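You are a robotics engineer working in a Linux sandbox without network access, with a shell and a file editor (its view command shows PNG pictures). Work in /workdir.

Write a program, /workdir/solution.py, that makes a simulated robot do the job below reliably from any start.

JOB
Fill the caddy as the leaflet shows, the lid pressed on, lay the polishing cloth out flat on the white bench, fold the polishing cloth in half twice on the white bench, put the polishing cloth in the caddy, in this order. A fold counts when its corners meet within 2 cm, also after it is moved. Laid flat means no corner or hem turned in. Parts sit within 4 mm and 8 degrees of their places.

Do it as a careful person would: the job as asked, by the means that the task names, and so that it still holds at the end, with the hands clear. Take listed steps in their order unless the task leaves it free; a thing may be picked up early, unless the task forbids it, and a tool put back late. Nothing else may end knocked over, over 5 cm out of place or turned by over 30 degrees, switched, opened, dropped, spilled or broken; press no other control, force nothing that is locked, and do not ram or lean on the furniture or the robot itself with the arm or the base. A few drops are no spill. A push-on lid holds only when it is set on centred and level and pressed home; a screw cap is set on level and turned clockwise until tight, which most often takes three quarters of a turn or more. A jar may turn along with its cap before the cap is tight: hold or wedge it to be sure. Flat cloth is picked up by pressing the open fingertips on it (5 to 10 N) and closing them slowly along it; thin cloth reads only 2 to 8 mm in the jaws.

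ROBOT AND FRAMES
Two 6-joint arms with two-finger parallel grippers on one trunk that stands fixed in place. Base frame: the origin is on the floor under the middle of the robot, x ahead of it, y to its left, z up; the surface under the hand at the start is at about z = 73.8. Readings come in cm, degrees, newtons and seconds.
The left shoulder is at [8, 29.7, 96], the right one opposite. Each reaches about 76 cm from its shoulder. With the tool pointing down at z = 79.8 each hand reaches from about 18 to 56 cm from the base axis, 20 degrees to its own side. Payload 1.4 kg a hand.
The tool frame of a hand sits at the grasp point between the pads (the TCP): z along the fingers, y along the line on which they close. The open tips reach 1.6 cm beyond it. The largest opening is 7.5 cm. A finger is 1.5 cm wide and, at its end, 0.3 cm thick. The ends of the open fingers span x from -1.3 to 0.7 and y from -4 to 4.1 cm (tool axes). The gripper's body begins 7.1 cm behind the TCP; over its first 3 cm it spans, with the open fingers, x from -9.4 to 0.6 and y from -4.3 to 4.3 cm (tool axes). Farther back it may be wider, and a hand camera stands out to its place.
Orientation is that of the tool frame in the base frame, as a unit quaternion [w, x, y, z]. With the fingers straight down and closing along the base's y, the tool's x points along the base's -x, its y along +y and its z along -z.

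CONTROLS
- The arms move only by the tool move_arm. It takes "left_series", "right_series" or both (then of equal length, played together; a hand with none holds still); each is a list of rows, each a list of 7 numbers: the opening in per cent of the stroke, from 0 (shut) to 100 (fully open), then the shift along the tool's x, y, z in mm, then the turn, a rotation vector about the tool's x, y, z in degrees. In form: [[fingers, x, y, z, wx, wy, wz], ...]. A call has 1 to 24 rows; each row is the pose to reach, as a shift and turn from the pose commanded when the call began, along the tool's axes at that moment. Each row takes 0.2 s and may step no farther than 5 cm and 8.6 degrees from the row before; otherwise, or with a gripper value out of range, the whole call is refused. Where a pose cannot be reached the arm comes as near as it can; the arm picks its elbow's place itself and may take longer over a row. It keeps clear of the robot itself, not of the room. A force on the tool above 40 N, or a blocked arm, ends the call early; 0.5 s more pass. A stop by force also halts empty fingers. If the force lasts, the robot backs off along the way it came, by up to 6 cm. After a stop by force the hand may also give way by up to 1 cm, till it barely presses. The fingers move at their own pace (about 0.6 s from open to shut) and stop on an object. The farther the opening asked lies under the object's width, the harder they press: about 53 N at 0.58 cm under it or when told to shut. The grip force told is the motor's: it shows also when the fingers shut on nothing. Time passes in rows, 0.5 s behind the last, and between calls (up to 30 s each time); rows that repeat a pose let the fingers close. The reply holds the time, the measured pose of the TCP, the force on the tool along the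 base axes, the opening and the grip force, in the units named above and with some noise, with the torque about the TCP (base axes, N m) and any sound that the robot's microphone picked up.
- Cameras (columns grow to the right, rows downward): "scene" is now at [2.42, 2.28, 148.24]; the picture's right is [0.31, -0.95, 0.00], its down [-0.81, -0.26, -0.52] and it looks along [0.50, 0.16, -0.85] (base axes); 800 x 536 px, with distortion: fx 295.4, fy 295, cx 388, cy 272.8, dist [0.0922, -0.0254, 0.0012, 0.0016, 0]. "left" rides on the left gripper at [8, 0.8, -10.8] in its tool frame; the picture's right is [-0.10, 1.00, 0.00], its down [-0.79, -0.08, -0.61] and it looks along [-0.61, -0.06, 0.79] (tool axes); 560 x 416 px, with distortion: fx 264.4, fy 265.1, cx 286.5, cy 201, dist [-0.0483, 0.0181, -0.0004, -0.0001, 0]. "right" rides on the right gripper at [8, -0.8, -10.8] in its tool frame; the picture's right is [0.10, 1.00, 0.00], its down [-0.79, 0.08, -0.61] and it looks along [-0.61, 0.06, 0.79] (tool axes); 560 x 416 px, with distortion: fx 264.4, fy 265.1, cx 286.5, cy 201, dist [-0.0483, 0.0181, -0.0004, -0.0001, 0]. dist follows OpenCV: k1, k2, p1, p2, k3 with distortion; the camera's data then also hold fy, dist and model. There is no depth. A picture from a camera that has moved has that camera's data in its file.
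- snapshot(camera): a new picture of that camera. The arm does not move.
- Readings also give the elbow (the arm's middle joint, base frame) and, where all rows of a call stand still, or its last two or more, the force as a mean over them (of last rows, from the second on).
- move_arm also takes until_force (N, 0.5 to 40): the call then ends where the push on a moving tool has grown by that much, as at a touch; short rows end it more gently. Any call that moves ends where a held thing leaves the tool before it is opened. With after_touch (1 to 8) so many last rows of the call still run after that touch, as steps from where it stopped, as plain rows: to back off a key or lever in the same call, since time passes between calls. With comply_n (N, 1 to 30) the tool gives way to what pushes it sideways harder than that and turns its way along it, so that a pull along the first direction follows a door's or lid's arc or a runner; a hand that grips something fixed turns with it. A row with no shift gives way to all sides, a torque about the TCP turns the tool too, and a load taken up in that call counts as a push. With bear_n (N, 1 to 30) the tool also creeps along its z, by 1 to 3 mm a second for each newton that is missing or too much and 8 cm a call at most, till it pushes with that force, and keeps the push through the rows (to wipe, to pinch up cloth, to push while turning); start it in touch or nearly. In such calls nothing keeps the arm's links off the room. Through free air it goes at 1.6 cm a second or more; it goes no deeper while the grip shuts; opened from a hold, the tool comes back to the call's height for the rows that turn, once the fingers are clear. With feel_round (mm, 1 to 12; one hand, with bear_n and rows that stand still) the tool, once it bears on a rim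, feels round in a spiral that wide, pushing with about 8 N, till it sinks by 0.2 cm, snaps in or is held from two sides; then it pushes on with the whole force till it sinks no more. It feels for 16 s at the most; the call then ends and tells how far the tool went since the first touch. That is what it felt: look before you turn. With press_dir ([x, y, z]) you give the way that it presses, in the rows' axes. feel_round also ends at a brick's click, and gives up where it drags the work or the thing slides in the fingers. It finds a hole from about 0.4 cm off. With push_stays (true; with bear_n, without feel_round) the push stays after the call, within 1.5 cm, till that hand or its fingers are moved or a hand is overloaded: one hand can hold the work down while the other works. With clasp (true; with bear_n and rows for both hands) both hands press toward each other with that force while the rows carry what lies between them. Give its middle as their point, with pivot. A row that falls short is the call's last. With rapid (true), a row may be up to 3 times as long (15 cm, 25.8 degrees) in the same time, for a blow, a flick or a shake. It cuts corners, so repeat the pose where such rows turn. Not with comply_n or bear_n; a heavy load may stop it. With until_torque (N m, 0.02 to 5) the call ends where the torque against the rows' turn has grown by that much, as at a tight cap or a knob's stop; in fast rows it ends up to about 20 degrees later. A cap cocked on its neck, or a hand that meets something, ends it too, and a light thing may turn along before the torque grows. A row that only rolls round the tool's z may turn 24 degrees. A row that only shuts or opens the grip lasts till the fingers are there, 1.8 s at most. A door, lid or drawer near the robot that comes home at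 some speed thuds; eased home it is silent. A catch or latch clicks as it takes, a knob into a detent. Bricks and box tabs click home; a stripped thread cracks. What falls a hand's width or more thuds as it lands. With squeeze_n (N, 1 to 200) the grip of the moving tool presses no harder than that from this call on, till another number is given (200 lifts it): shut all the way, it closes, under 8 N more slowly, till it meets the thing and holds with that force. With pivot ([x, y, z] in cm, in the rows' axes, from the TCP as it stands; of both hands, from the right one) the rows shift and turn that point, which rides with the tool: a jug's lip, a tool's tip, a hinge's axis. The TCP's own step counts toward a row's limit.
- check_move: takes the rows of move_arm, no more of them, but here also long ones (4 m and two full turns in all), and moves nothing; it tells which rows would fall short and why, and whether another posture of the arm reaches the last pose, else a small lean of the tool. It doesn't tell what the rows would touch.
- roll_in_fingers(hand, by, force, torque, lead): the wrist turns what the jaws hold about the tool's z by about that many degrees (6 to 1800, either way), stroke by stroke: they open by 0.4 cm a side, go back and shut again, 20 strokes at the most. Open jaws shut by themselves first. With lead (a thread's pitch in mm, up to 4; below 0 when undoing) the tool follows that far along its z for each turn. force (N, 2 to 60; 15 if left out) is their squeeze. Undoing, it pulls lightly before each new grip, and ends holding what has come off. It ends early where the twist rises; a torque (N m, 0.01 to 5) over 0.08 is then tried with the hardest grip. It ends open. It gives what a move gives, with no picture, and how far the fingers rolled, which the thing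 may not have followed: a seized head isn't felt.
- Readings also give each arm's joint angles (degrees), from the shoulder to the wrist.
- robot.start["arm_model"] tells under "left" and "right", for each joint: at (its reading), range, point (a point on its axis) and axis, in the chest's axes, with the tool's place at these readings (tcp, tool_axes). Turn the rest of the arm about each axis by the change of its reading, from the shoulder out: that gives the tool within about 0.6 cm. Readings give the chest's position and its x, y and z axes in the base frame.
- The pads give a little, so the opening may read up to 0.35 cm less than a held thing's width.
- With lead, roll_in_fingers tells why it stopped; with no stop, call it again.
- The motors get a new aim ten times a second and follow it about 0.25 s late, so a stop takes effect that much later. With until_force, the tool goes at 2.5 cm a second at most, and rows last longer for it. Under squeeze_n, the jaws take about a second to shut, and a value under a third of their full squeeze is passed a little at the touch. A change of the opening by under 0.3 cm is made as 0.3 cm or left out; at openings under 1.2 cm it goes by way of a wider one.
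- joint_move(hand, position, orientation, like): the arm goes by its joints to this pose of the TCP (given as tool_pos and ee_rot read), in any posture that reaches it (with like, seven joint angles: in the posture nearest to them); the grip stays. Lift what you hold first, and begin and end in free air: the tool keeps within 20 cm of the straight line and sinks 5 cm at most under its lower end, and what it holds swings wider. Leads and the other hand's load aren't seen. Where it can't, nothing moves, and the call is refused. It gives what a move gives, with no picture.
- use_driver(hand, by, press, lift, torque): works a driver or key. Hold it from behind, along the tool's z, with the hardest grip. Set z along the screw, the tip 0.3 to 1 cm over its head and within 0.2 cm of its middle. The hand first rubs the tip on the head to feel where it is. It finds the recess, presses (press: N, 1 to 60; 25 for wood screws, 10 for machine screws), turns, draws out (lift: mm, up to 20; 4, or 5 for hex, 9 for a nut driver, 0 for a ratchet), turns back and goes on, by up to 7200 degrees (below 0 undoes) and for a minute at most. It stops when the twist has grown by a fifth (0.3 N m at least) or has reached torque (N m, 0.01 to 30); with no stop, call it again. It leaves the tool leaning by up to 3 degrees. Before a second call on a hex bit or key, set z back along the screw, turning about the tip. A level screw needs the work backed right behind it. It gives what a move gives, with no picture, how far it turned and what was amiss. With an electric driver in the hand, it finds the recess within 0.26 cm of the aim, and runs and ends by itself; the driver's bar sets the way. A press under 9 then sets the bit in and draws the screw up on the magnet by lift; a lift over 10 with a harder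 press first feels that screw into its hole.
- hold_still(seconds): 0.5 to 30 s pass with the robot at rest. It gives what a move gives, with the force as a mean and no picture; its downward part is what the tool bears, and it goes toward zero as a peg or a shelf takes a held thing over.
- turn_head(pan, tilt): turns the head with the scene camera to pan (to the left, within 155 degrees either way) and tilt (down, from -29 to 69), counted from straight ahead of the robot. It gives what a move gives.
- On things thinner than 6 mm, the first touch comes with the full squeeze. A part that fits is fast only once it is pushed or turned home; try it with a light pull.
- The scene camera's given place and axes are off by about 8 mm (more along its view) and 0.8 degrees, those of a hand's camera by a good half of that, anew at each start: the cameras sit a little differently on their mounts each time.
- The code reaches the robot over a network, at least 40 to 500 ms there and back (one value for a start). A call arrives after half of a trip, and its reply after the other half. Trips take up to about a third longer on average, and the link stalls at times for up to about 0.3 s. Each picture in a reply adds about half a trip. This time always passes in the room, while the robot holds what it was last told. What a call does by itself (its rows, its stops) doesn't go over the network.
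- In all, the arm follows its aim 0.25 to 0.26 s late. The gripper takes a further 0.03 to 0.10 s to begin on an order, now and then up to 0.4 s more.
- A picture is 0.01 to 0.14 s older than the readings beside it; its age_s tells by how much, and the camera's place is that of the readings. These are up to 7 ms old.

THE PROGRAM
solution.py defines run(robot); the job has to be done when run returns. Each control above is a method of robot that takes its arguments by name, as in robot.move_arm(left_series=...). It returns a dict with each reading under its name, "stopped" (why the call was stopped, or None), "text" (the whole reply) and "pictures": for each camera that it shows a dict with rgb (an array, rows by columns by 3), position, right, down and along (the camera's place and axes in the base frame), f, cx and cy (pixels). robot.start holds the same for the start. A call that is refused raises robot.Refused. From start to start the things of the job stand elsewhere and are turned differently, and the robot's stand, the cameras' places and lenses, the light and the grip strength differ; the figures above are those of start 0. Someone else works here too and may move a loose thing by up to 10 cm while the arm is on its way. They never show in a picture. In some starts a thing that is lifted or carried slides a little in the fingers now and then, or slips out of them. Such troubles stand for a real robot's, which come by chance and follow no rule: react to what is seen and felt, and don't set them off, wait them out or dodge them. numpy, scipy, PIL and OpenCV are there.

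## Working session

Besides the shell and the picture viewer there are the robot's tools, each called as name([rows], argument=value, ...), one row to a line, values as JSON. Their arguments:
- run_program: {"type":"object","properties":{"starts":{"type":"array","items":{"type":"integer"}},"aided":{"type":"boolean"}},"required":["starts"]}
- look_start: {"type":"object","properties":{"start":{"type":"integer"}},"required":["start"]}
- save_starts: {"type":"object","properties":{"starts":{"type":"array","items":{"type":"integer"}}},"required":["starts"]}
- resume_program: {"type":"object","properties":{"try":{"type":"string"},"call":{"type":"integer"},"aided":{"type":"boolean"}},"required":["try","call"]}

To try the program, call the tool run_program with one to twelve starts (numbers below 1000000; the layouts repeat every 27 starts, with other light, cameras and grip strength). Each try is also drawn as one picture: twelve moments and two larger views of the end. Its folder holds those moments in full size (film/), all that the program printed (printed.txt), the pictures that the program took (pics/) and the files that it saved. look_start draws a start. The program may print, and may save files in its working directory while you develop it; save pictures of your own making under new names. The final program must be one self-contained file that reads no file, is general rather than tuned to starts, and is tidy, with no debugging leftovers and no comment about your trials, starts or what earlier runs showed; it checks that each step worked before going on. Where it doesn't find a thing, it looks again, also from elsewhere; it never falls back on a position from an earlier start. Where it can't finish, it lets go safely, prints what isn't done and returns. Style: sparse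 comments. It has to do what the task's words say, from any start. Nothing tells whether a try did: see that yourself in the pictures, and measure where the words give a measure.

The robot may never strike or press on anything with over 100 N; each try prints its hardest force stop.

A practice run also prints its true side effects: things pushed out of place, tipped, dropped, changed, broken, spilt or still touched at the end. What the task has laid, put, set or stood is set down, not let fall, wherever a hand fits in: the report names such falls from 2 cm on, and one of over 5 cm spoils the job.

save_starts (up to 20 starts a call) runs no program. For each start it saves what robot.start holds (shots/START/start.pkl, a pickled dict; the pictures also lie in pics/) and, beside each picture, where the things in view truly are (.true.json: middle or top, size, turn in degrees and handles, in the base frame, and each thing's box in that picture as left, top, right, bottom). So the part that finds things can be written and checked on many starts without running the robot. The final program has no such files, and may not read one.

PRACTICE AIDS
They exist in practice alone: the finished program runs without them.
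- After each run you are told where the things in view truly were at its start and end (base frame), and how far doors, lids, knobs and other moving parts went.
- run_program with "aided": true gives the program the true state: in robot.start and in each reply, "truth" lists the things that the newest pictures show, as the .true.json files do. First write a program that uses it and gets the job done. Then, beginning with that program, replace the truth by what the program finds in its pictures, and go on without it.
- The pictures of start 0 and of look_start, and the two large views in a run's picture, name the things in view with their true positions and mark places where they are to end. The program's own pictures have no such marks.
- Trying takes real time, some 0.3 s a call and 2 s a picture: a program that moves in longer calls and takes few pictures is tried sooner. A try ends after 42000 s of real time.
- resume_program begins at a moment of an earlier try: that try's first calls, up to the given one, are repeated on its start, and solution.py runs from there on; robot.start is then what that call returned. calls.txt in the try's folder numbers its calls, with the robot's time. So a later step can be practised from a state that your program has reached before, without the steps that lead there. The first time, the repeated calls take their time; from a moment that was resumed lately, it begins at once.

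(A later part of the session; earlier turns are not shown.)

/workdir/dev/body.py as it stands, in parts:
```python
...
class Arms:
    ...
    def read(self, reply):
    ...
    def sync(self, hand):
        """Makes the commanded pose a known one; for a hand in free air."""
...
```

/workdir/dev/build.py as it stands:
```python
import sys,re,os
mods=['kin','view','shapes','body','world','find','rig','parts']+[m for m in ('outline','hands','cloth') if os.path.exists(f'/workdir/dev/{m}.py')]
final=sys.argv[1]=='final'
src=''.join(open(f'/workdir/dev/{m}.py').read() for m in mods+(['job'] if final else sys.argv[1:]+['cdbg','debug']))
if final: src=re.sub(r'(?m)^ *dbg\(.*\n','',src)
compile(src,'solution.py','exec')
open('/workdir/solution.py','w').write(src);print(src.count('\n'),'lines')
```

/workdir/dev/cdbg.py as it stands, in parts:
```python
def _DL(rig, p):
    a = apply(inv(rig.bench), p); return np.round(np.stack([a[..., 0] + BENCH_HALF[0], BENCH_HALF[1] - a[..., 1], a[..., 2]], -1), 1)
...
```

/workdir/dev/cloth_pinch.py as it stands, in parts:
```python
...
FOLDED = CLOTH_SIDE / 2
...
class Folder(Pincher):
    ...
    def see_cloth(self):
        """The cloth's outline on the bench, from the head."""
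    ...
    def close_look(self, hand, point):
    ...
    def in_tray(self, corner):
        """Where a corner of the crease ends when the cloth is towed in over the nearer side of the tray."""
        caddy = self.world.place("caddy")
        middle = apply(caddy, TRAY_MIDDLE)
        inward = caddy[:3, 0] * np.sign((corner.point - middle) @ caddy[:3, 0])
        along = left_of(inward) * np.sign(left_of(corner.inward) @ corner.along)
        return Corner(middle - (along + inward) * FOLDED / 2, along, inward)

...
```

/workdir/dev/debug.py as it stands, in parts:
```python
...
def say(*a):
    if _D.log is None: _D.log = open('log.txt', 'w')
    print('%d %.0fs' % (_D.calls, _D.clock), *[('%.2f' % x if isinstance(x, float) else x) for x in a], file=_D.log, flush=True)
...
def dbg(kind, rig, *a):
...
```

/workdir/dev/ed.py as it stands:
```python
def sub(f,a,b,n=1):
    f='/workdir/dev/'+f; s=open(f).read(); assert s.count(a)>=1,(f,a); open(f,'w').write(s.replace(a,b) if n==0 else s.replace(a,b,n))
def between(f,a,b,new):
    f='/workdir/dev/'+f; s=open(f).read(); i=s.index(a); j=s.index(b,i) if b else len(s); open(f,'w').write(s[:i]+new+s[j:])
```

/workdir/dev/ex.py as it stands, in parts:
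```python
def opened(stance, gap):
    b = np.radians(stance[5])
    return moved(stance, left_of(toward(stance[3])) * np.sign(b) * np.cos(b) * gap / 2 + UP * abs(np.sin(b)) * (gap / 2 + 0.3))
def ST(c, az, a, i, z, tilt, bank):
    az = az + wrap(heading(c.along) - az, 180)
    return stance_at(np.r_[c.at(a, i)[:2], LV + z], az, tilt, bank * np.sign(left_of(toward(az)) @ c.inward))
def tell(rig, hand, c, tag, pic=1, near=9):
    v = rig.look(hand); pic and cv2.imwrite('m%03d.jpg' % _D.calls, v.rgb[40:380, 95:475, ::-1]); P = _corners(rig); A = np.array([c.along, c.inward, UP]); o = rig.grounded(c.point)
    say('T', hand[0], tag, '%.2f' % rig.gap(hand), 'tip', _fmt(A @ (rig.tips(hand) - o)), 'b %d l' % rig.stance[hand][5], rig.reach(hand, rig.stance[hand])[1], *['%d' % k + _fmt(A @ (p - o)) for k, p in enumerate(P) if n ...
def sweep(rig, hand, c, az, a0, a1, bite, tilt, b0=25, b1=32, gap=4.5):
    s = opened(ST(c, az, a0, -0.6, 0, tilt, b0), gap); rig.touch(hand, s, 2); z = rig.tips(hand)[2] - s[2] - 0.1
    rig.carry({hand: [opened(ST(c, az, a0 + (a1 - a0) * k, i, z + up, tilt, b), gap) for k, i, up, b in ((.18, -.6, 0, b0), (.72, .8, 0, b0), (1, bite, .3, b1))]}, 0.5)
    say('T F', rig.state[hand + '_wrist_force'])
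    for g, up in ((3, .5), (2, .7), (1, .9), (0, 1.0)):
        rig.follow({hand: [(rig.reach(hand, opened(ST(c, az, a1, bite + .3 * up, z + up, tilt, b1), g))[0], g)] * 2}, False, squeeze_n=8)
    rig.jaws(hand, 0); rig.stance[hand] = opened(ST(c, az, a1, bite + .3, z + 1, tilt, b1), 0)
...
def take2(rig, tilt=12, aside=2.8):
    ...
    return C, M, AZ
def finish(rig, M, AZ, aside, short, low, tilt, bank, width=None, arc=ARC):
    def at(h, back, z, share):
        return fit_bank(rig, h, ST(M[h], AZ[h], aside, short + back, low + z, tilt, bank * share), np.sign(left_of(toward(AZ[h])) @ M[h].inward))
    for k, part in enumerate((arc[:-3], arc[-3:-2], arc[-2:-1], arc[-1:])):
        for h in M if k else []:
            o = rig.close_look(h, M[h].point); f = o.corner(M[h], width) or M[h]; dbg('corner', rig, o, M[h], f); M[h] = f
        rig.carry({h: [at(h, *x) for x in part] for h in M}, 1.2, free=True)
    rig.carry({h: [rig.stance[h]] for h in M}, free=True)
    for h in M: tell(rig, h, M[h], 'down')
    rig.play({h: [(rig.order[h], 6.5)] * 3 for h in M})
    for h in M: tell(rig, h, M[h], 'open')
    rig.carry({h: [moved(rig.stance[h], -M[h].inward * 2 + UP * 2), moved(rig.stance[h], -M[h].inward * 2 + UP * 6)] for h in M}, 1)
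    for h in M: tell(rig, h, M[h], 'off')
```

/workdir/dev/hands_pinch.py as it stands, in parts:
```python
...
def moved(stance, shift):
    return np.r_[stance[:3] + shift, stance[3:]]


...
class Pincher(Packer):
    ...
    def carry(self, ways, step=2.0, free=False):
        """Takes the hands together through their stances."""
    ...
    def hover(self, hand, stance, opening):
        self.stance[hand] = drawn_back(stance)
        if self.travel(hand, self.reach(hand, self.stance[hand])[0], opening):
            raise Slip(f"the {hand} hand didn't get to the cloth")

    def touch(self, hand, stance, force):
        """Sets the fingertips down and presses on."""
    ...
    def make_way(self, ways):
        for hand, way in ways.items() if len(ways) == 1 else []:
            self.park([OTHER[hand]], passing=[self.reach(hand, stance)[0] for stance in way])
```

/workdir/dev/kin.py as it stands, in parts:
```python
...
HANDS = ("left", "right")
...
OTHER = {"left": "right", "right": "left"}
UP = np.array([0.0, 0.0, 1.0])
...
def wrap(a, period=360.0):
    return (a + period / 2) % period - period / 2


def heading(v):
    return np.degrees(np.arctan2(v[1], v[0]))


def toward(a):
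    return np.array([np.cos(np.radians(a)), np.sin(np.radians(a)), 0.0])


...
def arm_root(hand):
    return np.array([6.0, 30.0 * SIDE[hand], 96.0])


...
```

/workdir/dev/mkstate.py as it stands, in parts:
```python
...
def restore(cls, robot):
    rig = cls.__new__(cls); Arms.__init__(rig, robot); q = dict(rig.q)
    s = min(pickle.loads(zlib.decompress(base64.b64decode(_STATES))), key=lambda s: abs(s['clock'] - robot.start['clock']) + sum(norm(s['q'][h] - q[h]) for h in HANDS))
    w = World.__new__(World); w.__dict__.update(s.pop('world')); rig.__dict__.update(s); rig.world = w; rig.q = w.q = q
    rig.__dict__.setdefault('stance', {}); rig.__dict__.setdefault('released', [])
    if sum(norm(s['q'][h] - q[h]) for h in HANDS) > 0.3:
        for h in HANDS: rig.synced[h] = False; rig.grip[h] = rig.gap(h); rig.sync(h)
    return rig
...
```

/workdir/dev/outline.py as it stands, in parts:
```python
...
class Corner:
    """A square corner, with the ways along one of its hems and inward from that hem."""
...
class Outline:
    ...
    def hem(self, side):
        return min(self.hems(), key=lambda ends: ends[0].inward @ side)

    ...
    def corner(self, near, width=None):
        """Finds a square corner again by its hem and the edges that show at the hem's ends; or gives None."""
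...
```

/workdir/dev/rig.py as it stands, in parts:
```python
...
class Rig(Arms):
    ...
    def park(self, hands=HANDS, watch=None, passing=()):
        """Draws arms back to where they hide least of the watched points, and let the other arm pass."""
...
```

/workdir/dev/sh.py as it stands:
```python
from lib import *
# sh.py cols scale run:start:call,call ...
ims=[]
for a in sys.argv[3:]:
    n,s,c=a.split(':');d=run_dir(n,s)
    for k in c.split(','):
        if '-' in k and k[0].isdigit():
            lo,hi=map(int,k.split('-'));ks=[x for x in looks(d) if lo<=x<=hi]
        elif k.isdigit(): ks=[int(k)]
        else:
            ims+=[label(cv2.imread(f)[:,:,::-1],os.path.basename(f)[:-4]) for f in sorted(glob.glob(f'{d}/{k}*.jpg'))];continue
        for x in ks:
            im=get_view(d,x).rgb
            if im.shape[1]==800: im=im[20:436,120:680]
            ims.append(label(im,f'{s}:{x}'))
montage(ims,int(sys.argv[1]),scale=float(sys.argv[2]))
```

```bash
cd /workdir/dev && ./ll 170 4 0.8
```

```text
3 444s CLOTH 0 area 0.99 flaw 0.37 [-0.3 -0.5  0.  -0.4] 1.10 0.30 open 0.97 [0.8 0.1 0.3 1.6] 
10 466s T F [-0.5, -0.5, 3.9]
20 481s T F [1.8, 4.1, -3.2]
27 488s T l lift 0.20 tip [3.0 2.8 3.3] b 32 l 0 1[0.7 1.5 4.7] 
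28 488s T r lift 0.20 tip [3.1 2.5 3.1] b -32 l 0 2[0.6 1.7 4.3] 
28 488s T edge 4.50 16
30 492s T l top 0.20 tip [3.1 16.7 16.2] b 15 l 0 0[0.8 -1.6 0.8] 
31 492s T r top 0.20 tip [2.8 17.1 16.0] b -15 l 0 3[1.0 -0.1 1.6] 
33 495s   corner [ 1.3 -2.8] seen-true [ 0.4 -1.2 -0.7]
34 495s   corner [ 0.2 -0.7] seen-true [-0.8 -0.7 -1.5]
36 498s   corner [0.  0.3] seen-true [ 0.4 -0.9 -0.7]
37 498s   corner [0.1 0.1] seen-true [-0.7 -0.5 -1.5]
39 500s   corner [-0.   0.1] seen-true [ 0.3 -0.8 -0.7]
40 500s   corner [0.  0.1] seen-true [-0.7 -0.4 -1.5]
43 503s T l down 0.20 tip [2.8 2.4 2.4] b 0 l 0 0[-0.3 0.8 0.8] 1[0.6 2.7 4.0] 
44 503s T r down 0.20 tip [2.8 2.3 2.3] b 0 l 0 2[0.2 2.3 3.8] 3[0.7 0.4 1.6] 
46 505s T l open 6.48 tip [2.8 2.4 2.4] b 0 l 0 0[-0.3 0.7 0.1] 1[-0.1 1.4 0.5] 
47 505s T r open 6.56 tip [2.8 2.3 2.2] b 0 l 0 2[-0.1 0.2 1.5] 3[0.6 0.2 1.4] 
49 508s T l off 6.48 tip [2.8 0.5 7.9] b 0 l 0 0[-0.3 0.7 0.1] 1[-0.1 1.4 0.5] MEET [0.9 0.7] all 29.1 xy 29.1
50 508s T r off 6.56 tip [2.7 0.5 7.8] b 0 l 0 2[-0.1 0.2 1.5] 3[0.6 0.2 1.4] MEET [0.9 0.7] all 29.1 xy 29.1
53 516s CLOTH 1 area 0.49 flaw 0.50 [-0.4 -0.6 -0.1  0.3] 0.50 0.30 open 0.50 [0.1 0.5 1.5 1.4] MEET [0.9 0.7] all 29.1 xy 29.1
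```

View /workdir/v/a.png

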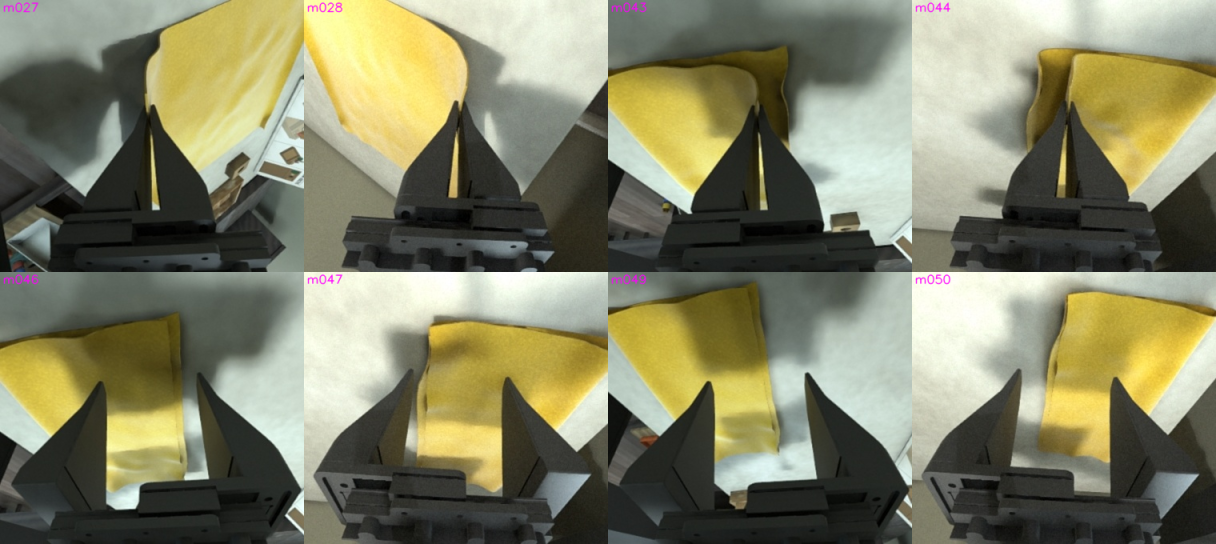

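```bash
cd /workdir/dev && cat mkstate.py | head -20; ls ../runs/102_start62/*.pkl; python mkstate.py 70:62:s237 70:57:s293 102:62:s53 && cat >> ex.py <<'EOF'
def take1(rig, h, hem, end, aside, bite, tilt=0, b1=40):
    global LV; LV = rig.world.level
    o = rig.see_cloth(); c, m = (max(o.hem(s), key=lambda c: c.point @ end) for s in (hem, -hem))
    ah = heading(c.point - arm_root(h)); az = ah + wrap(heading(c.along) - ah, 180)
    rig.make_way({h: [ST(x, az, aside, 0, 0, tilt, 0) for x in (c, m)]})
    rig.hover(h, ST(c, az, aside, -1, 0, tilt, 0), 5)
    c = rig.close_look(h, c.point).corner(c, FOLDED) or c; tell(rig, h, c, 'before', 0)
    sweep(rig, h, c, az, aside + 8.5 * toward(az) @ c.along, aside, bite, tilt, 25, b1, 5)
    rig.carry({h: [ST(c, az, aside, bite + .8, 3, tilt, b1)]}, 1); rig.sync(h); tell(rig, h, c, 'lift')
    return c, m, az
EOF
cat > e34.py <<'EOF'

def run(robot):
    rig = restore(Folder, robot); Y = rig.site[:3, 1]; h = 'left'
    c, m, az = take1(rig, h, Y, rig.sides[0], 6, 2.0)
    rig.carry({h: [ST(c, az, 6, 8, 9, 0, 20)]}, 1.5, free=True); tell(rig, h, c, 'up', 1, 14)
    finish(rig, {h: m}, {h: az}, 6, 2.3, 2.6, 0, 0, FOLDED)
    rig.sides.append(-m.inward); h = 'right'
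    c, m, az = take1(rig, h, -Y, rig.sides[0], 7.4, 2.4, 0, 45)
    p = rig.in_tray(c); a2 = az + wrap(heading(p.along) - heading(c.along))
    rig.carry({h: [ST(c, az, 7.4, 0, 10, 0, 40), ST(p, a2, 7.4, 20, 12, 0, 35)]}, 1.2, free=True); dbg('tow', rig, h)
    finish(rig, {h: p}, {h: a2}, 7.4, 2.4, 3.0, 0, 35, None, ((12, 7, 1), (8, 5, 1), (4, 3, 1), (1.5, 1, 1), (0, 0, 1)), False)
    rig.park(); dbg('end', rig)
EOF
sed -i 's/arc=ARC):/arc=ARC, see=True):/; s/for h in M if k else/for h in M if k and see else/' ex.py
python build.py state ex e34
```

```text
import sys,pickle,base64,zlib,glob,numpy as np
# mkstate run:start:stage ...  -> dev/state.py
S=[]
for a in sys.argv[1:]:
    n,s,st=a.split(':');d=glob.glob(f'/workdir/runs/{int(n):03d}_start{s}*')[0]
    S.append(pickle.load(open(f'{d}/state_{st}.pkl','rb')));S[-1]['clock']=[float(l.split()[1][:-1]) for l in open(d+'/log.txt') if l.strip().endswith('STAGE '+st)][0]
open('/workdir/dev/state.py','w').write('''

import pickle, base64, zlib
_STATES = %r
def restore(cls, robot):
    rig = cls.__new__(cls); Arms.__init__(rig, robot); q = dict(rig.q)
    s = min(pickle.loads(zlib.decompress(base64.b64decode(_STATES))), key=lambda s: abs(s['clock'] - robot.start['clock']) + sum(norm(s['q'][h] - q[h]) for h in HANDS))
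    w = World.__new__(World); w.__dict__.update(s.pop('world')); rig.__dict__.update(s); rig.world = w; rig.q = w.q = q
    rig.__dict__.setdefault('stance', {}); rig.__dict__.setdefault('released', [])
    if sum(norm(s['q'][h] - q[h]) for h in HANDS) > 0.3:
        for h in HANDS: rig.synced[h] = False; rig.grip[h] = rig.gap(h); rig.sync(h)
    return rig
''' % base64.b64encode(zlib.compress(pickle.dumps(S))))
../runs/102_start62/replies.pkl
../runs/102_start62/state_s3.pkl
../runs/102_start62/state_s53.pkl
2964 lines
```

resume_program(try="102_start62", call=290, aided=true)

```text
start 62: the program ran to its end; ended at 611 s after 63 calls; force stops 0; side effects: none; picture: runs/103_start62/film.png
truly, at the start (base frame, cm): caddy middle [43.3, -35.8, 74.8], turned 95.0 degrees; beeswax tin middle [40.4, -9.2, 75.5], turned -154.0 degrees; round wax brush middle [62.6, -11.0, 78.8], turned -18.0 degrees; small oil flask middle [43.5, -20.6, 77.4], turned 171.0 degrees; cork block middle [62.1, 7.3, 75.7], turned 7.0 degrees; tin lid middle [54.2, 1.4, 73.8], turned 74.0 degrees; polishing cloth middle [45.7, 29.8, 75.3], its own corners [[49.3, 26.7, 73.4], [53.8, 34.4, 76.4], [46.0, 34.9, 74.5], [32.7, 26.7, 73.4]], 24% lying open; white bench top [60.1, -1.3, 73.3], turned -88.0 degrees; caddy top [47.2, -35.4, 73.9], turned 95.0 degrees; brush stand middle [53.6, -14.5, 74.5], turned -88.0 degrees
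truly, at the end (base frame, cm): caddy middle [43.3, -35.8, 74.8], turned 95.0 degrees; beeswax tin middle [33.1, -43.9, 76.1], turned 151.0 degrees; round wax brush middle [32.6, -38.7, 79.4], turned -83.0 degrees; small oil flask middle [32.3, -34.3, 78.0], turned -144.0 degrees; cork block middle [31.7, -28.9, 76.3], turned -84.0 degrees; tin lid middle [33.1, -43.9, 78.0], turned 10.0 degrees; polishing cloth middle [45.4, -33.3, 74.9], its own corners [[52.5, -42.1, 74.8], [51.1, -43.7, 74.8], [51.7, -41.6, 74.0], [51.8, -21.7, 73.8]], 31% lying open; white bench top [60.1, -1.3, 73.3], turned -88.0 degrees; caddy top [47.2, -35.4, 73.9], turned 95.0 degrees
F49 G25 MEET [ 2.1 19.9] all 22.0 xy 22.0 real 230s
```

```bash
cd /workdir/dev && ./ll 190 5 0.7
```

```text
3 518s CLOTH 1 area 0.49 flaw 0.49 [-0.4 -0.6 -0.1  0.3] 0.50 0.30 open 0.50 [0.1 0.5 1.5 1.4] MEET [0.9 0.7] all 29.1 xy 29.1
7 527s T l before 4.96 tip [6.0 -1.0 5.6] b 0 l 0 0[0.7 0.3 0.1] 1[1.5 0.5 0.5] 
11 537s T F [-3.2, -2.1, 2.5]
18 544s T l lift 0.28 tip [6.1 2.7 2.8] b -40 l 0 0[3.4 1.7 1.2] 1[2.5 1.2 4.7] 
20 546s T l up 0.28 tip [6.0 8.1 8.8] b -20 l 0 0[3.9 6.3 7.9] 1[2.4 7.3 11.1] 
22 549s   corner [ 0.1 -0.6] seen-true [-1.2 -0.7 -1.4]
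24 551s   corner [-0.1  0.1] seen-true [-1.3 -0.5 -1.4]
26 553s   corner [-0.   0.1] seen-true [-1.3 -0.3 -1.4]
29 556s T l down 0.28 tip [5.6 2.0 2.6] b 0 l 0 0[3.1 4.2 1.9] 1[1.9 2.1 4.9] 2[1.1 -0.3 0.3] 3[0.5 0.8 1.2] 
31 558s T l open 6.50 tip [5.7 2.0 2.4] b 0 l 0 0[1.2 -0.8 2.2] 1[1.7 -1.4 2.3] 2[1.1 -0.3 0.2] 3[0.1 0.8 0.7] 
33 560s T l off 6.50 tip [6.2 0.3 7.9] b 0 l 1 0[1.1 -1.1 1.7] 1[1.9 -2.1 1.5] 2[1.1 -0.3 0.2] 3[0.1 0.8 0.8] MEET [1.3 1.7] all 3.5 xy 3.4
35 565s CLOTH 2 area 0.25 flaw 1.12 [-0.2  1.1  0.3 -1.5] 1.20 0.80 open 0.25 [1.7 1.5 0.2 0.8] MEET [1.3 1.7] all 3.5 xy 3.4
38 571s T r before 5.04 tip [6.4 -0.6 6.0] b 0 l 0 0[0.5 1.4 1.7] 1[1.1 0.3 1.5] 2[0.8 2.2 0.2] 3[0.1 3.6 0.8] 
43 582s T F [2.6, 0.3, 4.4]
50 589s T r lift 0.36 tip [7.4 3.1 2.7] b 45 l 0 0[2.4 2.3 3.6] 1[3.5 1.5 4.4] 2[3.1 2.6 2.1] 3[2.1 3.3 1.0] 
51 595s   TOW 0.36 [15.2 -4.6 9.4] MEET [ 1.5 18.1] all 19.4 xy 14.9
57 602s T r down 0.36 tip [7.6 2.5 2.9] b 23 l 0 0[2.8 2.2 4.1] 1[3.8 2.0 5.0] 2[3.4 2.1 2.5] 
59 604s T r open 6.48 tip [7.4 2.3 3.0] b 23 l 0 0[2.8 0.3 1.5] 1[4.2 -0.5 2.4] 2[3.6 1.0 0.7] 
61 607s T r off 6.48 tip [7.2 0.1 8.7] b 23 l 5 0[2.8 0.3 1.5] 1[4.4 -1.1 1.5] 2[3.6 0.9 0.7] MEET [ 2.1 19.9] all 22.0 xy 22.0
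63 611s END MEET [ 2.1 19.9] all 22.0 xy 22.0
```

View /workdir/v/a.png

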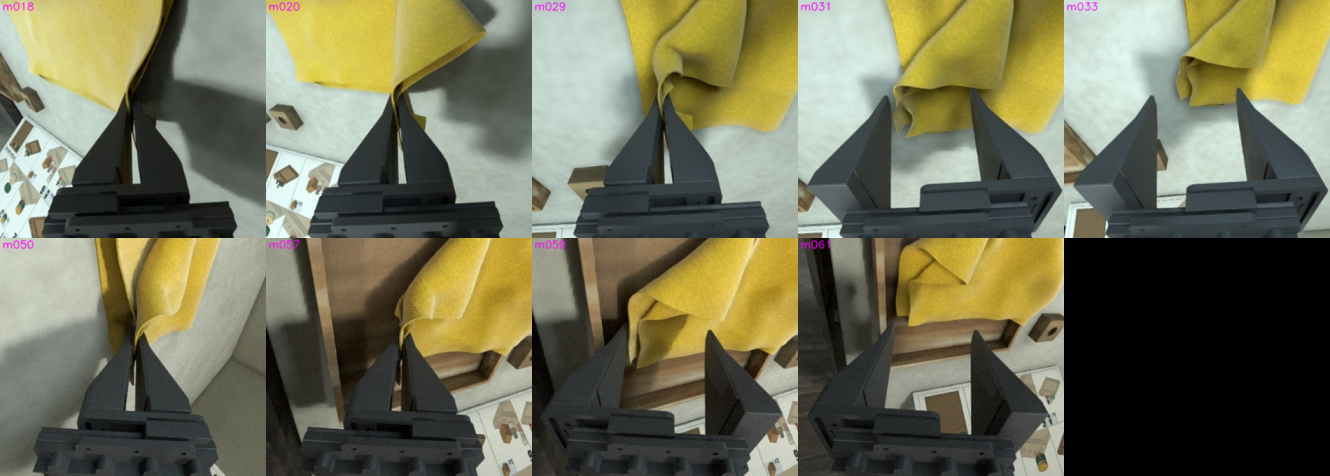

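```bash
cd /workdir/dev && cat > e34.py <<'EOF'

def run(robot):
    rig = restore(Folder, robot); Y = rig.site[:3, 1]; h = 'left'
    c, m, az = take1(rig, h, Y, rig.sides[0], 8.5, 2.0)
    m = Corner(m.point - c.inward * 8, m.along, m.inward)
    for x in ((2, 9, 35), (2, 14, 0), (7, 13, -35)):
        rig.carry({h: [ST(c, az, 7.8, x[0], x[1], 0, x[2])]}, 1.5, free=True); tell(rig, h, c, 'up', 1, 14)
    finish(rig, {h: m}, {h: az}, 7.8, 2.8, 2.4, 0, 50, FOLDED, ((10.5, 9, 1), (5.5, 6, 1), (1.8, 2.5, 1), (0, 0, 1)))
    rig.sides.append(-m.inward); rig.see_cloth()
EOF
python build.py state ex e34
```

```text
2961 lines
```

resume_program(try="102_start62", call=290, aided=true)

```text
start 62: the program ran to its end; ended at 569 s after 39 calls; force stops 0; side effects: none; picture: runs/104_start62/film.png
truly, at the start (base frame, cm): caddy middle [43.3, -35.8, 74.8], turned 95.0 degrees; beeswax tin middle [40.4, -9.2, 75.5], turned -154.0 degrees; round wax brush middle [62.6, -11.0, 78.8], turned -18.0 degrees; small oil flask middle [43.5, -20.6, 77.4], turned 171.0 degrees; cork block middle [62.1, 7.3, 75.7], turned 7.0 degrees; tin lid middle [54.2, 1.4, 73.8], turned 74.0 degrees; polishing cloth middle [45.7, 29.8, 75.3], its own corners [[49.3, 26.7, 73.4], [53.8, 34.4, 76.4], [46.0, 34.9, 74.5], [32.7, 26.7, 73.4]], 24% lying open; white bench top [60.1, -1.3, 73.3], turned -88.0 degrees; caddy top [47.2, -35.4, 73.9], turned 95.0 degrees; brush stand middle [53.6, -14.5, 74.5], turned -88.0 degrees
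truly, at the end (base frame, cm): caddy middle [43.3, -35.8, 74.8], turned 95.0 degrees; beeswax tin middle [33.1, -43.9, 76.1], turned 151.0 degrees; round wax brush middle [32.6, -38.7, 79.4], turned -82.0 degrees; small oil flask middle [32.3, -34.3, 78.0], turned -144.0 degrees; cork block middle [31.7, -28.9, 76.3], turned -84.0 degrees; tin lid middle [33.1, -43.9, 78.0], turned 10.0 degrees; polishing cloth middle [39.5, 10.3, 73.8], its own corners [[46.1, 3.3, 74.7], [45.1, 2.8, 74.9], [45.6, 2.9, 73.6], [46.4, 3.8, 74.3]], 26% lying open; white bench top [60.1, -1.3, 73.3], turned -88.0 degrees; caddy top [47.2, -35.4, 73.9], turned 95.0 degrees
F49 G25 real 122s
```

```bash
cd /workdir/dev && ./ll 190 4 0.8
```

```text
3 518s CLOTH 1 area 0.49 flaw 0.50 [-0.4 -0.6 -0.1  0.3] 0.50 0.30 open 0.50 [0.1 0.5 1.5 1.4] MEET [0.9 0.7] all 29.1 xy 29.1
7 527s T l before 5.16 tip [8.8 -1.1 5.5] b 0 l 0 0[0.8 0.3 0.1] 1[1.5 0.5 0.5] 
11 537s T F [-0.8, -1.9, 0.4]
18 546s T l lift 0.30 tip [8.6 2.8 2.9] b -40 l 0 0[5.2 0.3 0.3] 1[5.4 1.1 1.4] 
20 548s T l up 0.30 tip [7.9 2.1 8.8] b -35 l 0 0[4.8 -0.9 6.7] 1[5.0 0.1 7.6] 
22 550s T l up 0.30 tip [7.7 2.0 14.2] b 0 l 0 0[4.8 -1.6 13.6] 1[5.0 -0.2 14.0] 
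24 552s T l up 0.30 tip [7.7 7.0 13.0] b 35 l 0 0[4.9 3.3 14.0] 1[4.9 5.0 13.7] 
26 553s   corner [-1.1 -0.2] seen-true [-0.8 -0.6 -1.2]
28 555s   corner [-0.1  0. ] seen-true [-0.9 -0.6 -1.2]
30 557s   corner [-0.2 -0.1] seen-true [-1.  -0.7 -1.2]
33 560s T l down 0.30 tip [7.8 3.0 2.4] b 26 l 0 0[5.0 6.2 4.6] 1[4.9 4.9 3.9] 2[1.4 -0.2 0.5] 3[1.0 0.7 1.3] 
35 562s T l open 6.48 tip [7.8 2.8 2.4] b 26 l 0 0[0.9 0.2 1.2] 1[1.9 -0.4 1.5] 2[1.4 -0.3 0.3] 3[0.7 0.7 1.0] 
37 564s T l off 6.48 tip [7.9 0.7 8.0] b 26 l 7 0[0.9 0.2 1.4] 1[1.9 -0.4 1.6] 2[1.4 -0.3 0.3] 3[0.7 0.7 1.0] MEET [1.1 1.4] all 1.7 xy 1.6
39 568s CLOTH 2 area 0.25 flaw 0.32 [-0.3  0.   0.1 -0.1] 0.50 0.30 open 0.26 [1.4 1.6 0.3 1. ] MEET [1.1 1.4] all 1.7 xy 1.6
```

View /workdir/v/a.png

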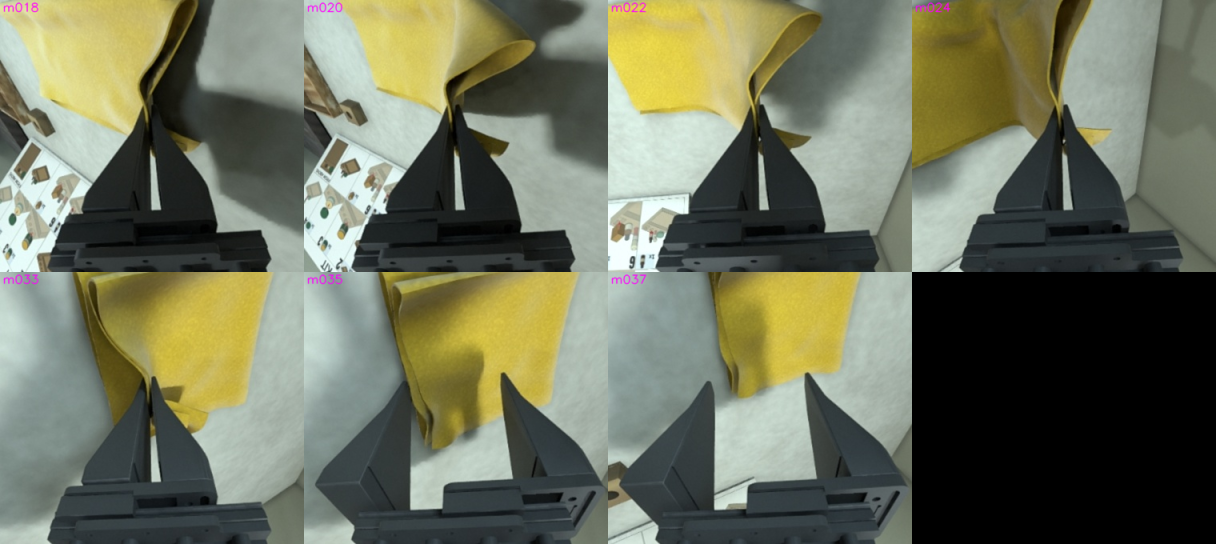

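```bash
cd /workdir/dev && python mkstate.py 70:62:s237 70:57:s293 102:62:s53 104:62:s39 && cat > e35.py <<'EOF'

def run(robot):
    rig = restore(Folder, robot); Y = rig.site[:3, 1]; h = 'right'
    c, m, az = take1(rig, h, -Y, rig.sides[0], 7.4, 2.6, 0, 45)
    p = rig.in_tray(c); a2 = az + wrap(heading(p.along) - heading(c.along))
    rig.carry({h: [ST(c, az, 7.4, -2, 6, 0, 30), ST(p, a2, 7.4, 22, 7, 0, 25)]}, 1.2, free=True); tell(rig, h, p, 'tow', 1, 40)
    finish(rig, {h: p}, {h: a2}, 7.4, 2.8, 3.0, 0, 25, None, ((12, 3, 1), (8, 2, 1), (4, 1, 1), (1.5, .5, 1), (0, 0, 1)), False)
    rig.park(); dbg('end', rig)
EOF
python build.py state ex e35
```

```text
2960 lines
```

resume_program(try="104_start62", call=329, aided=true)

```text
start 62: the program ran to its end; ended at 619 s after 33 calls; force stops 0; side effects: none; picture: runs/105_start62/film.png
truly, at the start (base frame, cm): caddy middle [43.3, -35.8, 74.8], turned 95.0 degrees; beeswax tin middle [40.4, -9.2, 75.5], turned -154.0 degrees; round wax brush middle [62.6, -11.0, 78.8], turned -18.0 degrees; small oil flask middle [43.5, -20.6, 77.4], turned 171.0 degrees; cork block middle [62.1, 7.3, 75.7], turned 7.0 degrees; tin lid middle [54.2, 1.4, 73.8], turned 74.0 degrees; polishing cloth middle [45.7, 29.8, 75.3], its own corners [[49.3, 26.7, 73.4], [53.8, 34.4, 76.4], [46.0, 34.9, 74.5], [32.7, 26.7, 73.4]], 24% lying open; white bench top [60.1, -1.3, 73.3], turned -88.0 degrees; caddy top [47.2, -35.4, 73.9], turned 95.0 degrees; brush stand middle [53.6, -14.5, 74.5], turned -88.0 degrees
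truly, at the end (base frame, cm): caddy middle [43.3, -35.8, 74.8], turned 95.0 degrees; beeswax tin middle [33.1, -43.9, 76.1], turned 151.0 degrees; round wax brush middle [32.6, -38.7, 79.4], turned -82.0 degrees; small oil flask middle [32.3, -34.3, 78.0], turned -144.0 degrees; cork block middle [31.7, -28.9, 76.3], turned -84.0 degrees; tin lid middle [33.1, -43.9, 78.0], turned 10.0 degrees; polishing cloth middle [46.2, -36.3, 74.4], its own corners [[53.1, -43.0, 76.1], [51.8, -43.9, 76.4], [50.2, -43.6, 74.1], [52.5, -42.7, 75.0]], 27% lying open; white bench top [60.1, -1.3, 73.3], turned -88.0 degrees; caddy top [47.2, -35.4, 73.9], turned 95.0 degrees
G25 MEET [1.6 2.6] all 3.6 xy 3.0 real 168s
```

```bash
cd /workdir/dev && ./ll 190 5 0.75
```

```text
3 570s CLOTH 2 area 0.25 flaw 0.30 [-0.3  0.   0.2 -0.1] 0.50 0.30 open 0.26 [1.4 1.6 0.3 1. ] MEET [1.1 1.4] all 1.7 xy 1.6
6 577s T r before 5.04 tip [8.1 -0.8 5.9] b 0 l 0 0[1.8 0.2 1.4] 1[2.8 -0.3 1.6] 2[2.3 -0.2 0.3] 3[1.5 0.7 1.0] 
11 588s T F [6.4, 2.8, -2.0]
18 596s T r lift 0.50 tip [7.6 3.2 2.2] b 45 l 0 0[2.4 0.5 4.2] 1[3.5 0.1 4.5] 2[6.6 2.7 2.0] 3[5.3 1.4 1.9] 
21 603s T r tow 0.50 tip [7.6 22.1 6.8] b 25 l 0 0[2.4 20.7 9.8] 1[3.5 20.4 10.3] 2[6.6 21.9 7.1] 3[5.0 20.7 7.5] 
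27 611s T r down 0.50 tip [7.4 2.8 3.0] b 25 l 0 0[2.3 1.4 5.8] 1[3.4 1.2 6.3] 2[6.4 2.8 3.1] 3[4.8 1.3 3.4] 
29 613s T r open 6.46 tip [7.4 2.7 3.0] b 25 l 0 0[2.3 -0.4 3.3] 1[3.8 -1.1 3.9] 2[6.4 0.0 1.6] 3[3.2 -0.4 1.6] 
31 615s T r off 6.46 tip [7.5 0.8 8.6] b 25 l 6 0[2.3 -0.6 2.8] 1[3.7 -1.4 3.1] 2[5.3 -1.0 0.8] 3[2.9 -0.3 1.7] MEET [1.6 2.6] all 3.6 xy 3.0
33 619s END MEET [1.6 2.6] all 3.6 xy 3.0
```

View /workdir/v/a.png

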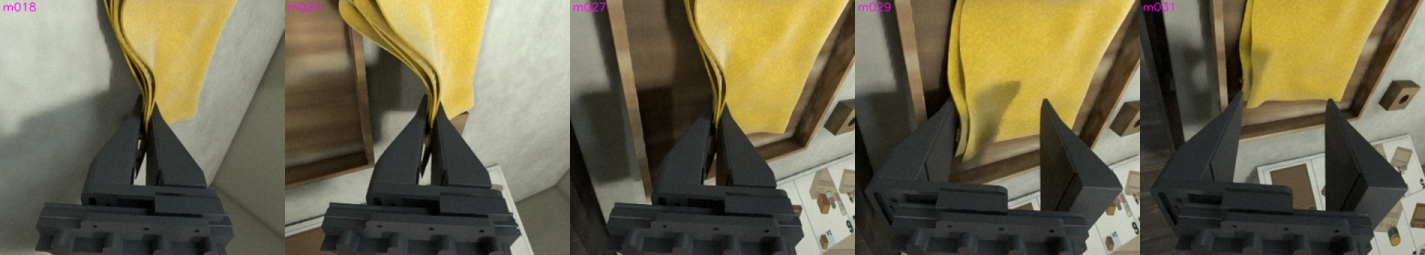

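```bash
cd /workdir/dev && python - <<'EOF'
from ed import *
sub('ex.py',"b0=25, b1=32, gap=4.5):","b0=25, b1=32, gap=4.5, a2=None):")
sub('ex.py',"    say('T F', rig.state[hand + '_wrist_force'])\n","""    if a2:
        tell(rig, hand, c, 'in'); a1 = a2; rig.carry({hand: [opened(ST(c, az, a1, bite, z + .35, tilt, b1), gap)]}, 0.7); tell(rig, hand, c, 'back')
""")
sub('ex.py',"aside + 8.5 * toward(az) @ c.along, aside, bite, tilt, 25, b1, 5)","11.5, 3.5, bite, tilt, 25, b1, 5, aside)")
sub('ex.py',"near=9):\n","near=9):\n    near = max(near, 17 * bool(rig.sides))\n")
EOF
sed -i 's/rig.sides\[0\], 7.4/-rig.sides[0], 7.4/; s/7\.4/8.5/g' e35.py
python build.py state ex e35
```

```text
2962 lines
```

resume_program(try="104_start62", call=329, aided=true)

```text
start 62: the program ran to its end; ended at 620 s after 35 calls; force stops 0; side effects: none; picture: runs/106_start62/film.png
truly, at the start (base frame, cm): caddy middle [43.3, -35.8, 74.8], turned 95.0 degrees; beeswax tin middle [40.4, -9.2, 75.5], turned -154.0 degrees; round wax brush middle [62.6, -11.0, 78.8], turned -18.0 degrees; small oil flask middle [43.5, -20.6, 77.4], turned 171.0 degrees; cork block middle [62.1, 7.3, 75.7], turned 7.0 degrees; tin lid middle [54.2, 1.4, 73.8], turned 74.0 degrees; polishing cloth middle [45.7, 29.8, 75.3], its own corners [[49.3, 26.7, 73.4], [53.8, 34.4, 76.4], [46.0, 34.9, 74.5], [32.7, 26.7, 73.4]], 24% lying open; white bench top [60.1, -1.3, 73.3], turned -88.0 degrees; caddy top [47.2, -35.4, 73.9], turned 95.0 degrees; brush stand middle [53.6, -14.5, 74.5], turned -88.0 degrees
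truly, at the end (base frame, cm): caddy middle [43.3, -35.8, 74.8], turned 95.0 degrees; beeswax tin middle [33.1, -43.9, 76.1], turned 151.0 degrees; round wax brush middle [32.6, -38.7, 79.4], turned -83.0 degrees; small oil flask middle [32.3, -34.3, 78.0], turned -144.0 degrees; cork block middle [31.7, -28.9, 76.3], turned -84.0 degrees; tin lid middle [33.1, -43.9, 78.0], turned 10.0 degrees; polishing cloth middle [46.3, -31.4, 75.1], its own corners [[52.7, -40.5, 74.9], [51.4, -41.8, 74.9], [51.3, -41.6, 74.0], [51.9, -23.5, 75.9]], 31% lying open; white bench top [60.1, -1.3, 73.3], turned -88.0 degrees; caddy top [47.2, -35.4, 73.9], turned 95.0 degrees
G25 MEET [17.   0.9] all 18.3 xy 18.3 real 148s
```

```bash
cd /workdir/dev && ./ll 190 7 0.55
```

```text
3 570s CLOTH 2 area 0.25 flaw 0.32 [-0.3  0.   0.2 -0.1] 0.50 0.30 open 0.26 [1.4 1.6 0.3 1. ] MEET [1.1 1.4] all 1.7 xy 1.6
6 577s T r before 5.04 tip [8.4 -0.8 5.9] b 0 l 0 0[13.2 0.3 1.4] 1[12.2 -0.2 1.6] 2[12.7 -0.1 0.3] 3[13.5 0.8 1.0] 
11 586s T r in 5.04 tip [4.4 4.1 2.5] b 45 l 0 0[9.9 0.8 1.2] 1[8.8 0.5 1.5] 2[8.5 0.7 0.3] 3[9.9 1.1 0.8] 
13 589s T r back 5.04 tip [7.2 4.3 2.4] b 45 l 0 0[11.6 2.2 1.4] 1[10.7 1.8 1.7] 2[10.7 2.0 0.2] 3[11.8 2.6 0.9] 
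20 596s T r lift 0.36 tip [8.1 3.2 2.2] b 45 l 0 0[11.7 2.4 2.7] 1[10.7 2.1 2.9] 2[10.8 2.4 2.2] 3[12.1 2.1 0.9] 
23 603s T r tow 0.36 tip [8.2 22.0 6.7] b 25 l 0 0[11.9 21.9 7.7] 1[10.8 21.6 8.1] 2[10.9 21.7 7.4] 3[11.9 27.7 3.3] 
29 611s T r down 0.38 tip [8.4 2.9 2.9] b 21 l 0 0[11.9 2.8 3.7] 1[11.0 2.7 4.1] 2[11.0 2.7 3.3] 
31 613s T r open 6.52 tip [8.6 2.7 2.8] b 21 l 0 0[12.4 1.9 1.6] 1[10.9 0.7 1.6] 2[10.9 0.9 0.7] 
33 615s T r off 6.52 tip [8.5 0.7 8.4] b 21 l 5 0[12.4 1.9 1.6] 1[10.9 0.7 1.6] 2[10.9 0.9 0.7] MEET [17.   0.9] all 18.3 xy 18.3
35 620s END MEET [17.   0.9] all 18.3 xy 18.3
```

View /workdir/v/a.png

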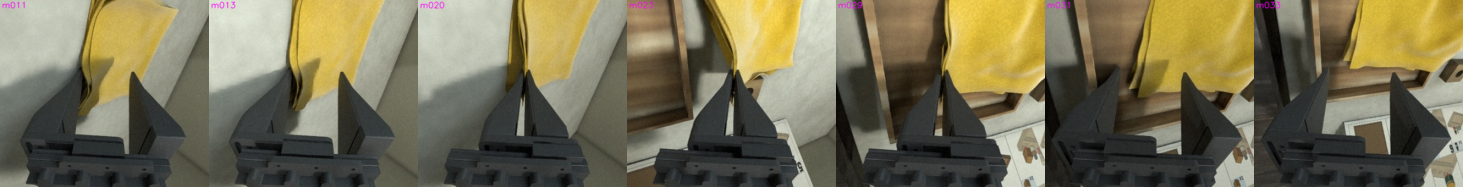

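```bash
cd /workdir/dev && python build.py state c7
```

```text
2910 lines
```

resume_program(try="104_start62", call=329, aided=true)

```text
start 62: the program ran to its end; ended at 644 s after 39 calls; force stops 1, the hardest at 40 N; side effects: none; picture: runs/107_start62/film.png
truly, at the start (base frame, cm): caddy middle [43.3, -35.8, 74.8], turned 95.0 degrees; beeswax tin middle [40.4, -9.2, 75.5], turned -154.0 degrees; round wax brush middle [62.6, -11.0, 78.8], turned -18.0 degrees; small oil flask middle [43.5, -20.6, 77.4], turned 171.0 degrees; cork block middle [62.1, 7.3, 75.7], turned 7.0 degrees; tin lid middle [54.2, 1.4, 73.8], turned 74.0 degrees; polishing cloth middle [45.7, 29.8, 75.3], its own corners [[49.3, 26.7, 73.4], [53.8, 34.4, 76.4], [46.0, 34.9, 74.5], [32.7, 26.7, 73.4]], 24% lying open; white bench top [60.1, -1.3, 73.3], turned -88.0 degrees; caddy top [47.2, -35.4, 73.9], turned 95.0 degrees; brush stand middle [53.6, -14.5, 74.5], turned -88.0 degrees
truly, at the end (base frame, cm): caddy middle [43.3, -35.9, 74.8], turned 95.0 degrees; beeswax tin middle [33.1, -43.9, 76.1], turned 151.0 degrees; round wax brush middle [32.6, -38.8, 79.4], turned -83.0 degrees; small oil flask middle [32.3, -34.3, 78.0], turned -144.0 degrees; cork block middle [31.7, -28.9, 76.3], turned -84.0 degrees; tin lid middle [33.1, -43.9, 78.0], turned 10.0 degrees; polishing cloth middle [46.5, -35.8, 74.6], its own corners [[38.6, -31.1, 74.7], [39.9, -30.0, 75.2], [39.7, -29.6, 74.7], [39.6, -27.5, 75.0]], 27% lying open; white bench top [60.1, -1.3, 73.3], turned -88.0 degrees; caddy top [47.2, -35.5, 73.9], turned 95.0 degrees
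G25 G26 MEET [1.8 2.1] all 3.7 xy 3.7 real 199s
```

```bash
cd /workdir/dev && ./ll 170 7 0.55; python sh.py 6 0.4 107:62:p
```

```text
3 570s CLOTH 2 area 0.25 flaw 0.32 [-0.3  0.   0.2 -0.1] 0.50 0.30 open 0.26 [1.4 1.6 0.3 1. ] MEET [1.1 1.4] all 1.7 xy 1.6
3 570s   lay inf
3 570s   lay 0.23 l [15 36]>[15 36] roll 84>-84 tilt 0 bank 0 lean 0
12 596s CLOTH 2 area 0.26 flaw 0.70 [ 0.9 -0.2  0.1  0.3] 0.90 0.20 open 0.26 [1.4 1.6 0.3 0.9] MEET [1.1 1.4] all 1.9 xy 1.8
12 596s   lay 0.22 r [16 41]>[22 88] roll -31>20 tilt 12 bank 45 lean 2
20 611s   ! {'stopped': 'stopped in row 2 (right hand): the force on the tool passed its limit at 40 N (the readings are f
26 618s   TOW 0.60 [50.3 10.6 0.5] MEET [1.4 1.4] all 1.7 xy 1.4
28 623s   TOW 0.60 [27.5 8.4 0.5] MEET [0.7 1.3] all 1.6 xy 1.4
30 626s   TOW 0.60 [18.9 7.9 0.4] MEET [0.8 1.2] all 1.7 xy 1.5
32 630s   TOW 0.60 [6.6 7.3 1.0] MEET [1.8 2.1] all 3.8 xy 3.8
35 634s   TOW 3.98 [6.7 7.3 1.0] MEET [1.8 2.1] all 3.7 xy 3.7
39 644s END MEET [1.8 2.1] all 3.7 xy 3.7
```

View /workdir/v/a.png

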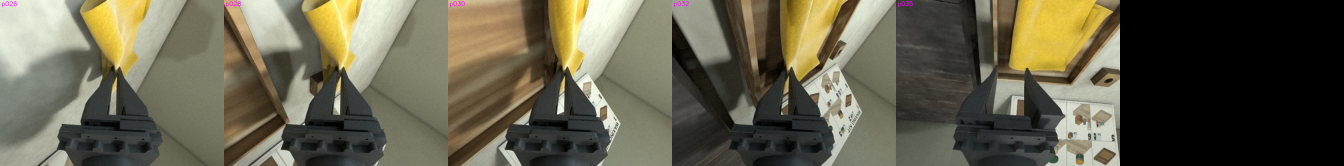

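```bash
cd /workdir/dev && python - <<'EOF'
from ed import *
sub('ex.py',"11.5, 3.5, bite, tilt, 25, b1, 5, aside)","aside + 10, aside, bite, tilt, 25, b1, 5)")
sub('ex.py',"(.72, .8, 0, b0)","(.75, bite - .8, 0, b0)")
sub('ex.py',"    rig.hover(h, ST(c, az, aside, -1, 0, tilt, 0), 5)\n","""    rig.hover(h, ST(c, az, aside, -1, 0, tilt, 10), 5)
    if pin:
        g = OTHER[h]; s = ST(c, az, 7, 11.5, 0.3, 0, -20); rig.hover(g, s, 0.0); rig.touch(g, s, 3)
""")
sub('ex.py',"tilt=0, b1=40):","tilt=0, b1=40, pin=False):")
sub('ex.py',"    rig.carry({h: [ST(c, az, aside, bite + .8","    if pin: rig.carry({g: [moved(s, UP * 6 + c.inward * 3)]})\n    rig.carry({h: [ST(c, az, aside, bite + .8")
EOF
cat > e36.py <<'EOF'

def f1(rig):
    C, M, AZ = take2(rig)
    e = min(_DL(rig, c.point)[0] for c in C.values()) - 3
    rig.carry({h: [ST(C[h], AZ[h], 2.8, 9, 10, 12, 35), ST(C[h], AZ[h], 2.8, 10, 25, 12, 40), ST(C[h], AZ[h], 2.8, 8, 32, 12, 40), ST(C[h], AZ[h], 2.8, -e, 31, 12, 40)] for h in HANDS}, 1.5, free=True)
    rig.read(rig.robot.hold_still(seconds=2.5))
    for h in HANDS: tell(rig, h, C[h], 'top', 0)
    rig.carry({h: [ST(C[h], AZ[h], 2.8, 9 - e, 24, 12, 40), ST(C[h], AZ[h], 2.8, 21 - e, 12, 12, 40)] for h in HANDS}, 1.5, free=True)
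    M = {h: Corner(c.at(0, 3 - e), c.along, c.inward) for h, c in C.items()}
    finish(rig, M, AZ, 2.8, 2.3, 2.2, 12, 20)
    rig.sides.append(-M['left'].inward)
def f2(rig, A=5.0):
    Y = rig.site[:3, 1]; h = 'left'
    c, m, az = take1(rig, h, Y, rig.sides[0], A, 2.0)
    m = Corner(m.point - c.inward * 8, m.along, m.inward)
    rig.carry({h: [ST(c, az, A, x[0], x[1], 0, x[2]) for x in ((2, 9, 35), (2, 14, 0), (7, 13, -35))]}, 1.5, free=True); tell(rig, h, c, 'up', 1, 14)
    finish(rig, {h: m}, {h: az}, A, 2.8, 2.4, 0, 50, FOLDED, ((10.5, 9, 1), (5.5, 6, 1), (1.8, 2.5, 1), (0, 0, 1)))
    rig.sides.append(-m.inward)
def f3(rig, A=5.0):
    Y = rig.site[:3, 1]; h = 'right'
    c, m, az = take1(rig, h, -Y, rig.sides[0], A, 2.6, 0, 45, True)
    p = rig.in_tray(c); a2 = az + wrap(heading(p.along) - heading(c.along))
    rig.carry({h: [ST(c, az, A, -2, 6, 0, 30), ST(p, a2, A, 22, 7, 0, 25)]}, 1.2, free=True); tell(rig, h, p, 'tow', 1, 40)
    finish(rig, {h: p}, {h: a2}, A, 2.8, 3.0, 0, 25, None, ((12, 3, 1), (8, 2, 1), (4, 1, 1), (1.5, .5, 1), (0, 0, 1)), False)
    rig.sides.append(Y)
def run(robot):
    rig = restore(Folder, robot)
    for f in (f1, f2, f3)[len(rig.sides):]: f(rig)
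    rig.park(); dbg('end', rig)
EOF
sed -i "s/    for h in M: tell(rig, h, M\[h\], 'open')/    pass/" ex.py
python build.py state ex e36
```

```text
2986 lines
```

resume_program(try="070_start62", call=237, aided=true)

```text
start 62: the program ran to its end; ended at 642 s after 122 calls; force stops 0; side effects: none; picture: runs/108_start62/film.png
truly, at the start (base frame, cm): caddy middle [43.3, -35.8, 74.8], turned 95.0 degrees; beeswax tin middle [40.4, -9.2, 75.5], turned -154.0 degrees; round wax brush middle [62.6, -11.0, 78.8], turned -18.0 degrees; small oil flask middle [43.5, -20.6, 77.4], turned 171.0 degrees; cork block middle [62.1, 7.3, 75.7], turned 7.0 degrees; tin lid middle [54.2, 1.4, 73.8], turned 74.0 degrees; polishing cloth middle [45.7, 29.8, 75.3], its own corners [[49.3, 26.7, 73.4], [53.8, 34.4, 76.4], [46.0, 34.9, 74.5], [32.7, 26.7, 73.4]], 24% lying open; white bench top [60.1, -1.3, 73.3], turned -88.0 degrees; caddy top [47.2, -35.4, 73.9], turned 95.0 degrees; brush stand middle [53.6, -14.5, 74.5], turned -88.0 degrees
truly, at the end (base frame, cm): caddy middle [43.3, -35.8, 74.8], turned 95.0 degrees; beeswax tin middle [33.1, -43.9, 76.1], turned 151.0 degrees; round wax brush middle [32.6, -38.7, 79.4], turned -82.0 degrees; small oil flask middle [32.3, -34.3, 78.0], turned -144.0 degrees; cork block middle [31.7, -28.9, 76.3], turned -84.0 degrees; tin lid middle [33.1, -43.9, 78.0], turned 10.0 degrees; polishing cloth middle [43.5, -33.6, 76.1], its own corners [[44.0, -37.5, 77.3], [37.1, -30.6, 74.0], [40.8, -41.6, 74.1], [43.2, -30.0, 75.2]], 20% lying open; white bench top [60.1, -1.3, 73.3], turned -88.0 degrees; caddy top [47.2, -35.4, 73.9], turned 95.0 degrees
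a99 F26 G18 MEET [ 7.8 11.6] all 11.9 xy 11.8 real 526s
```

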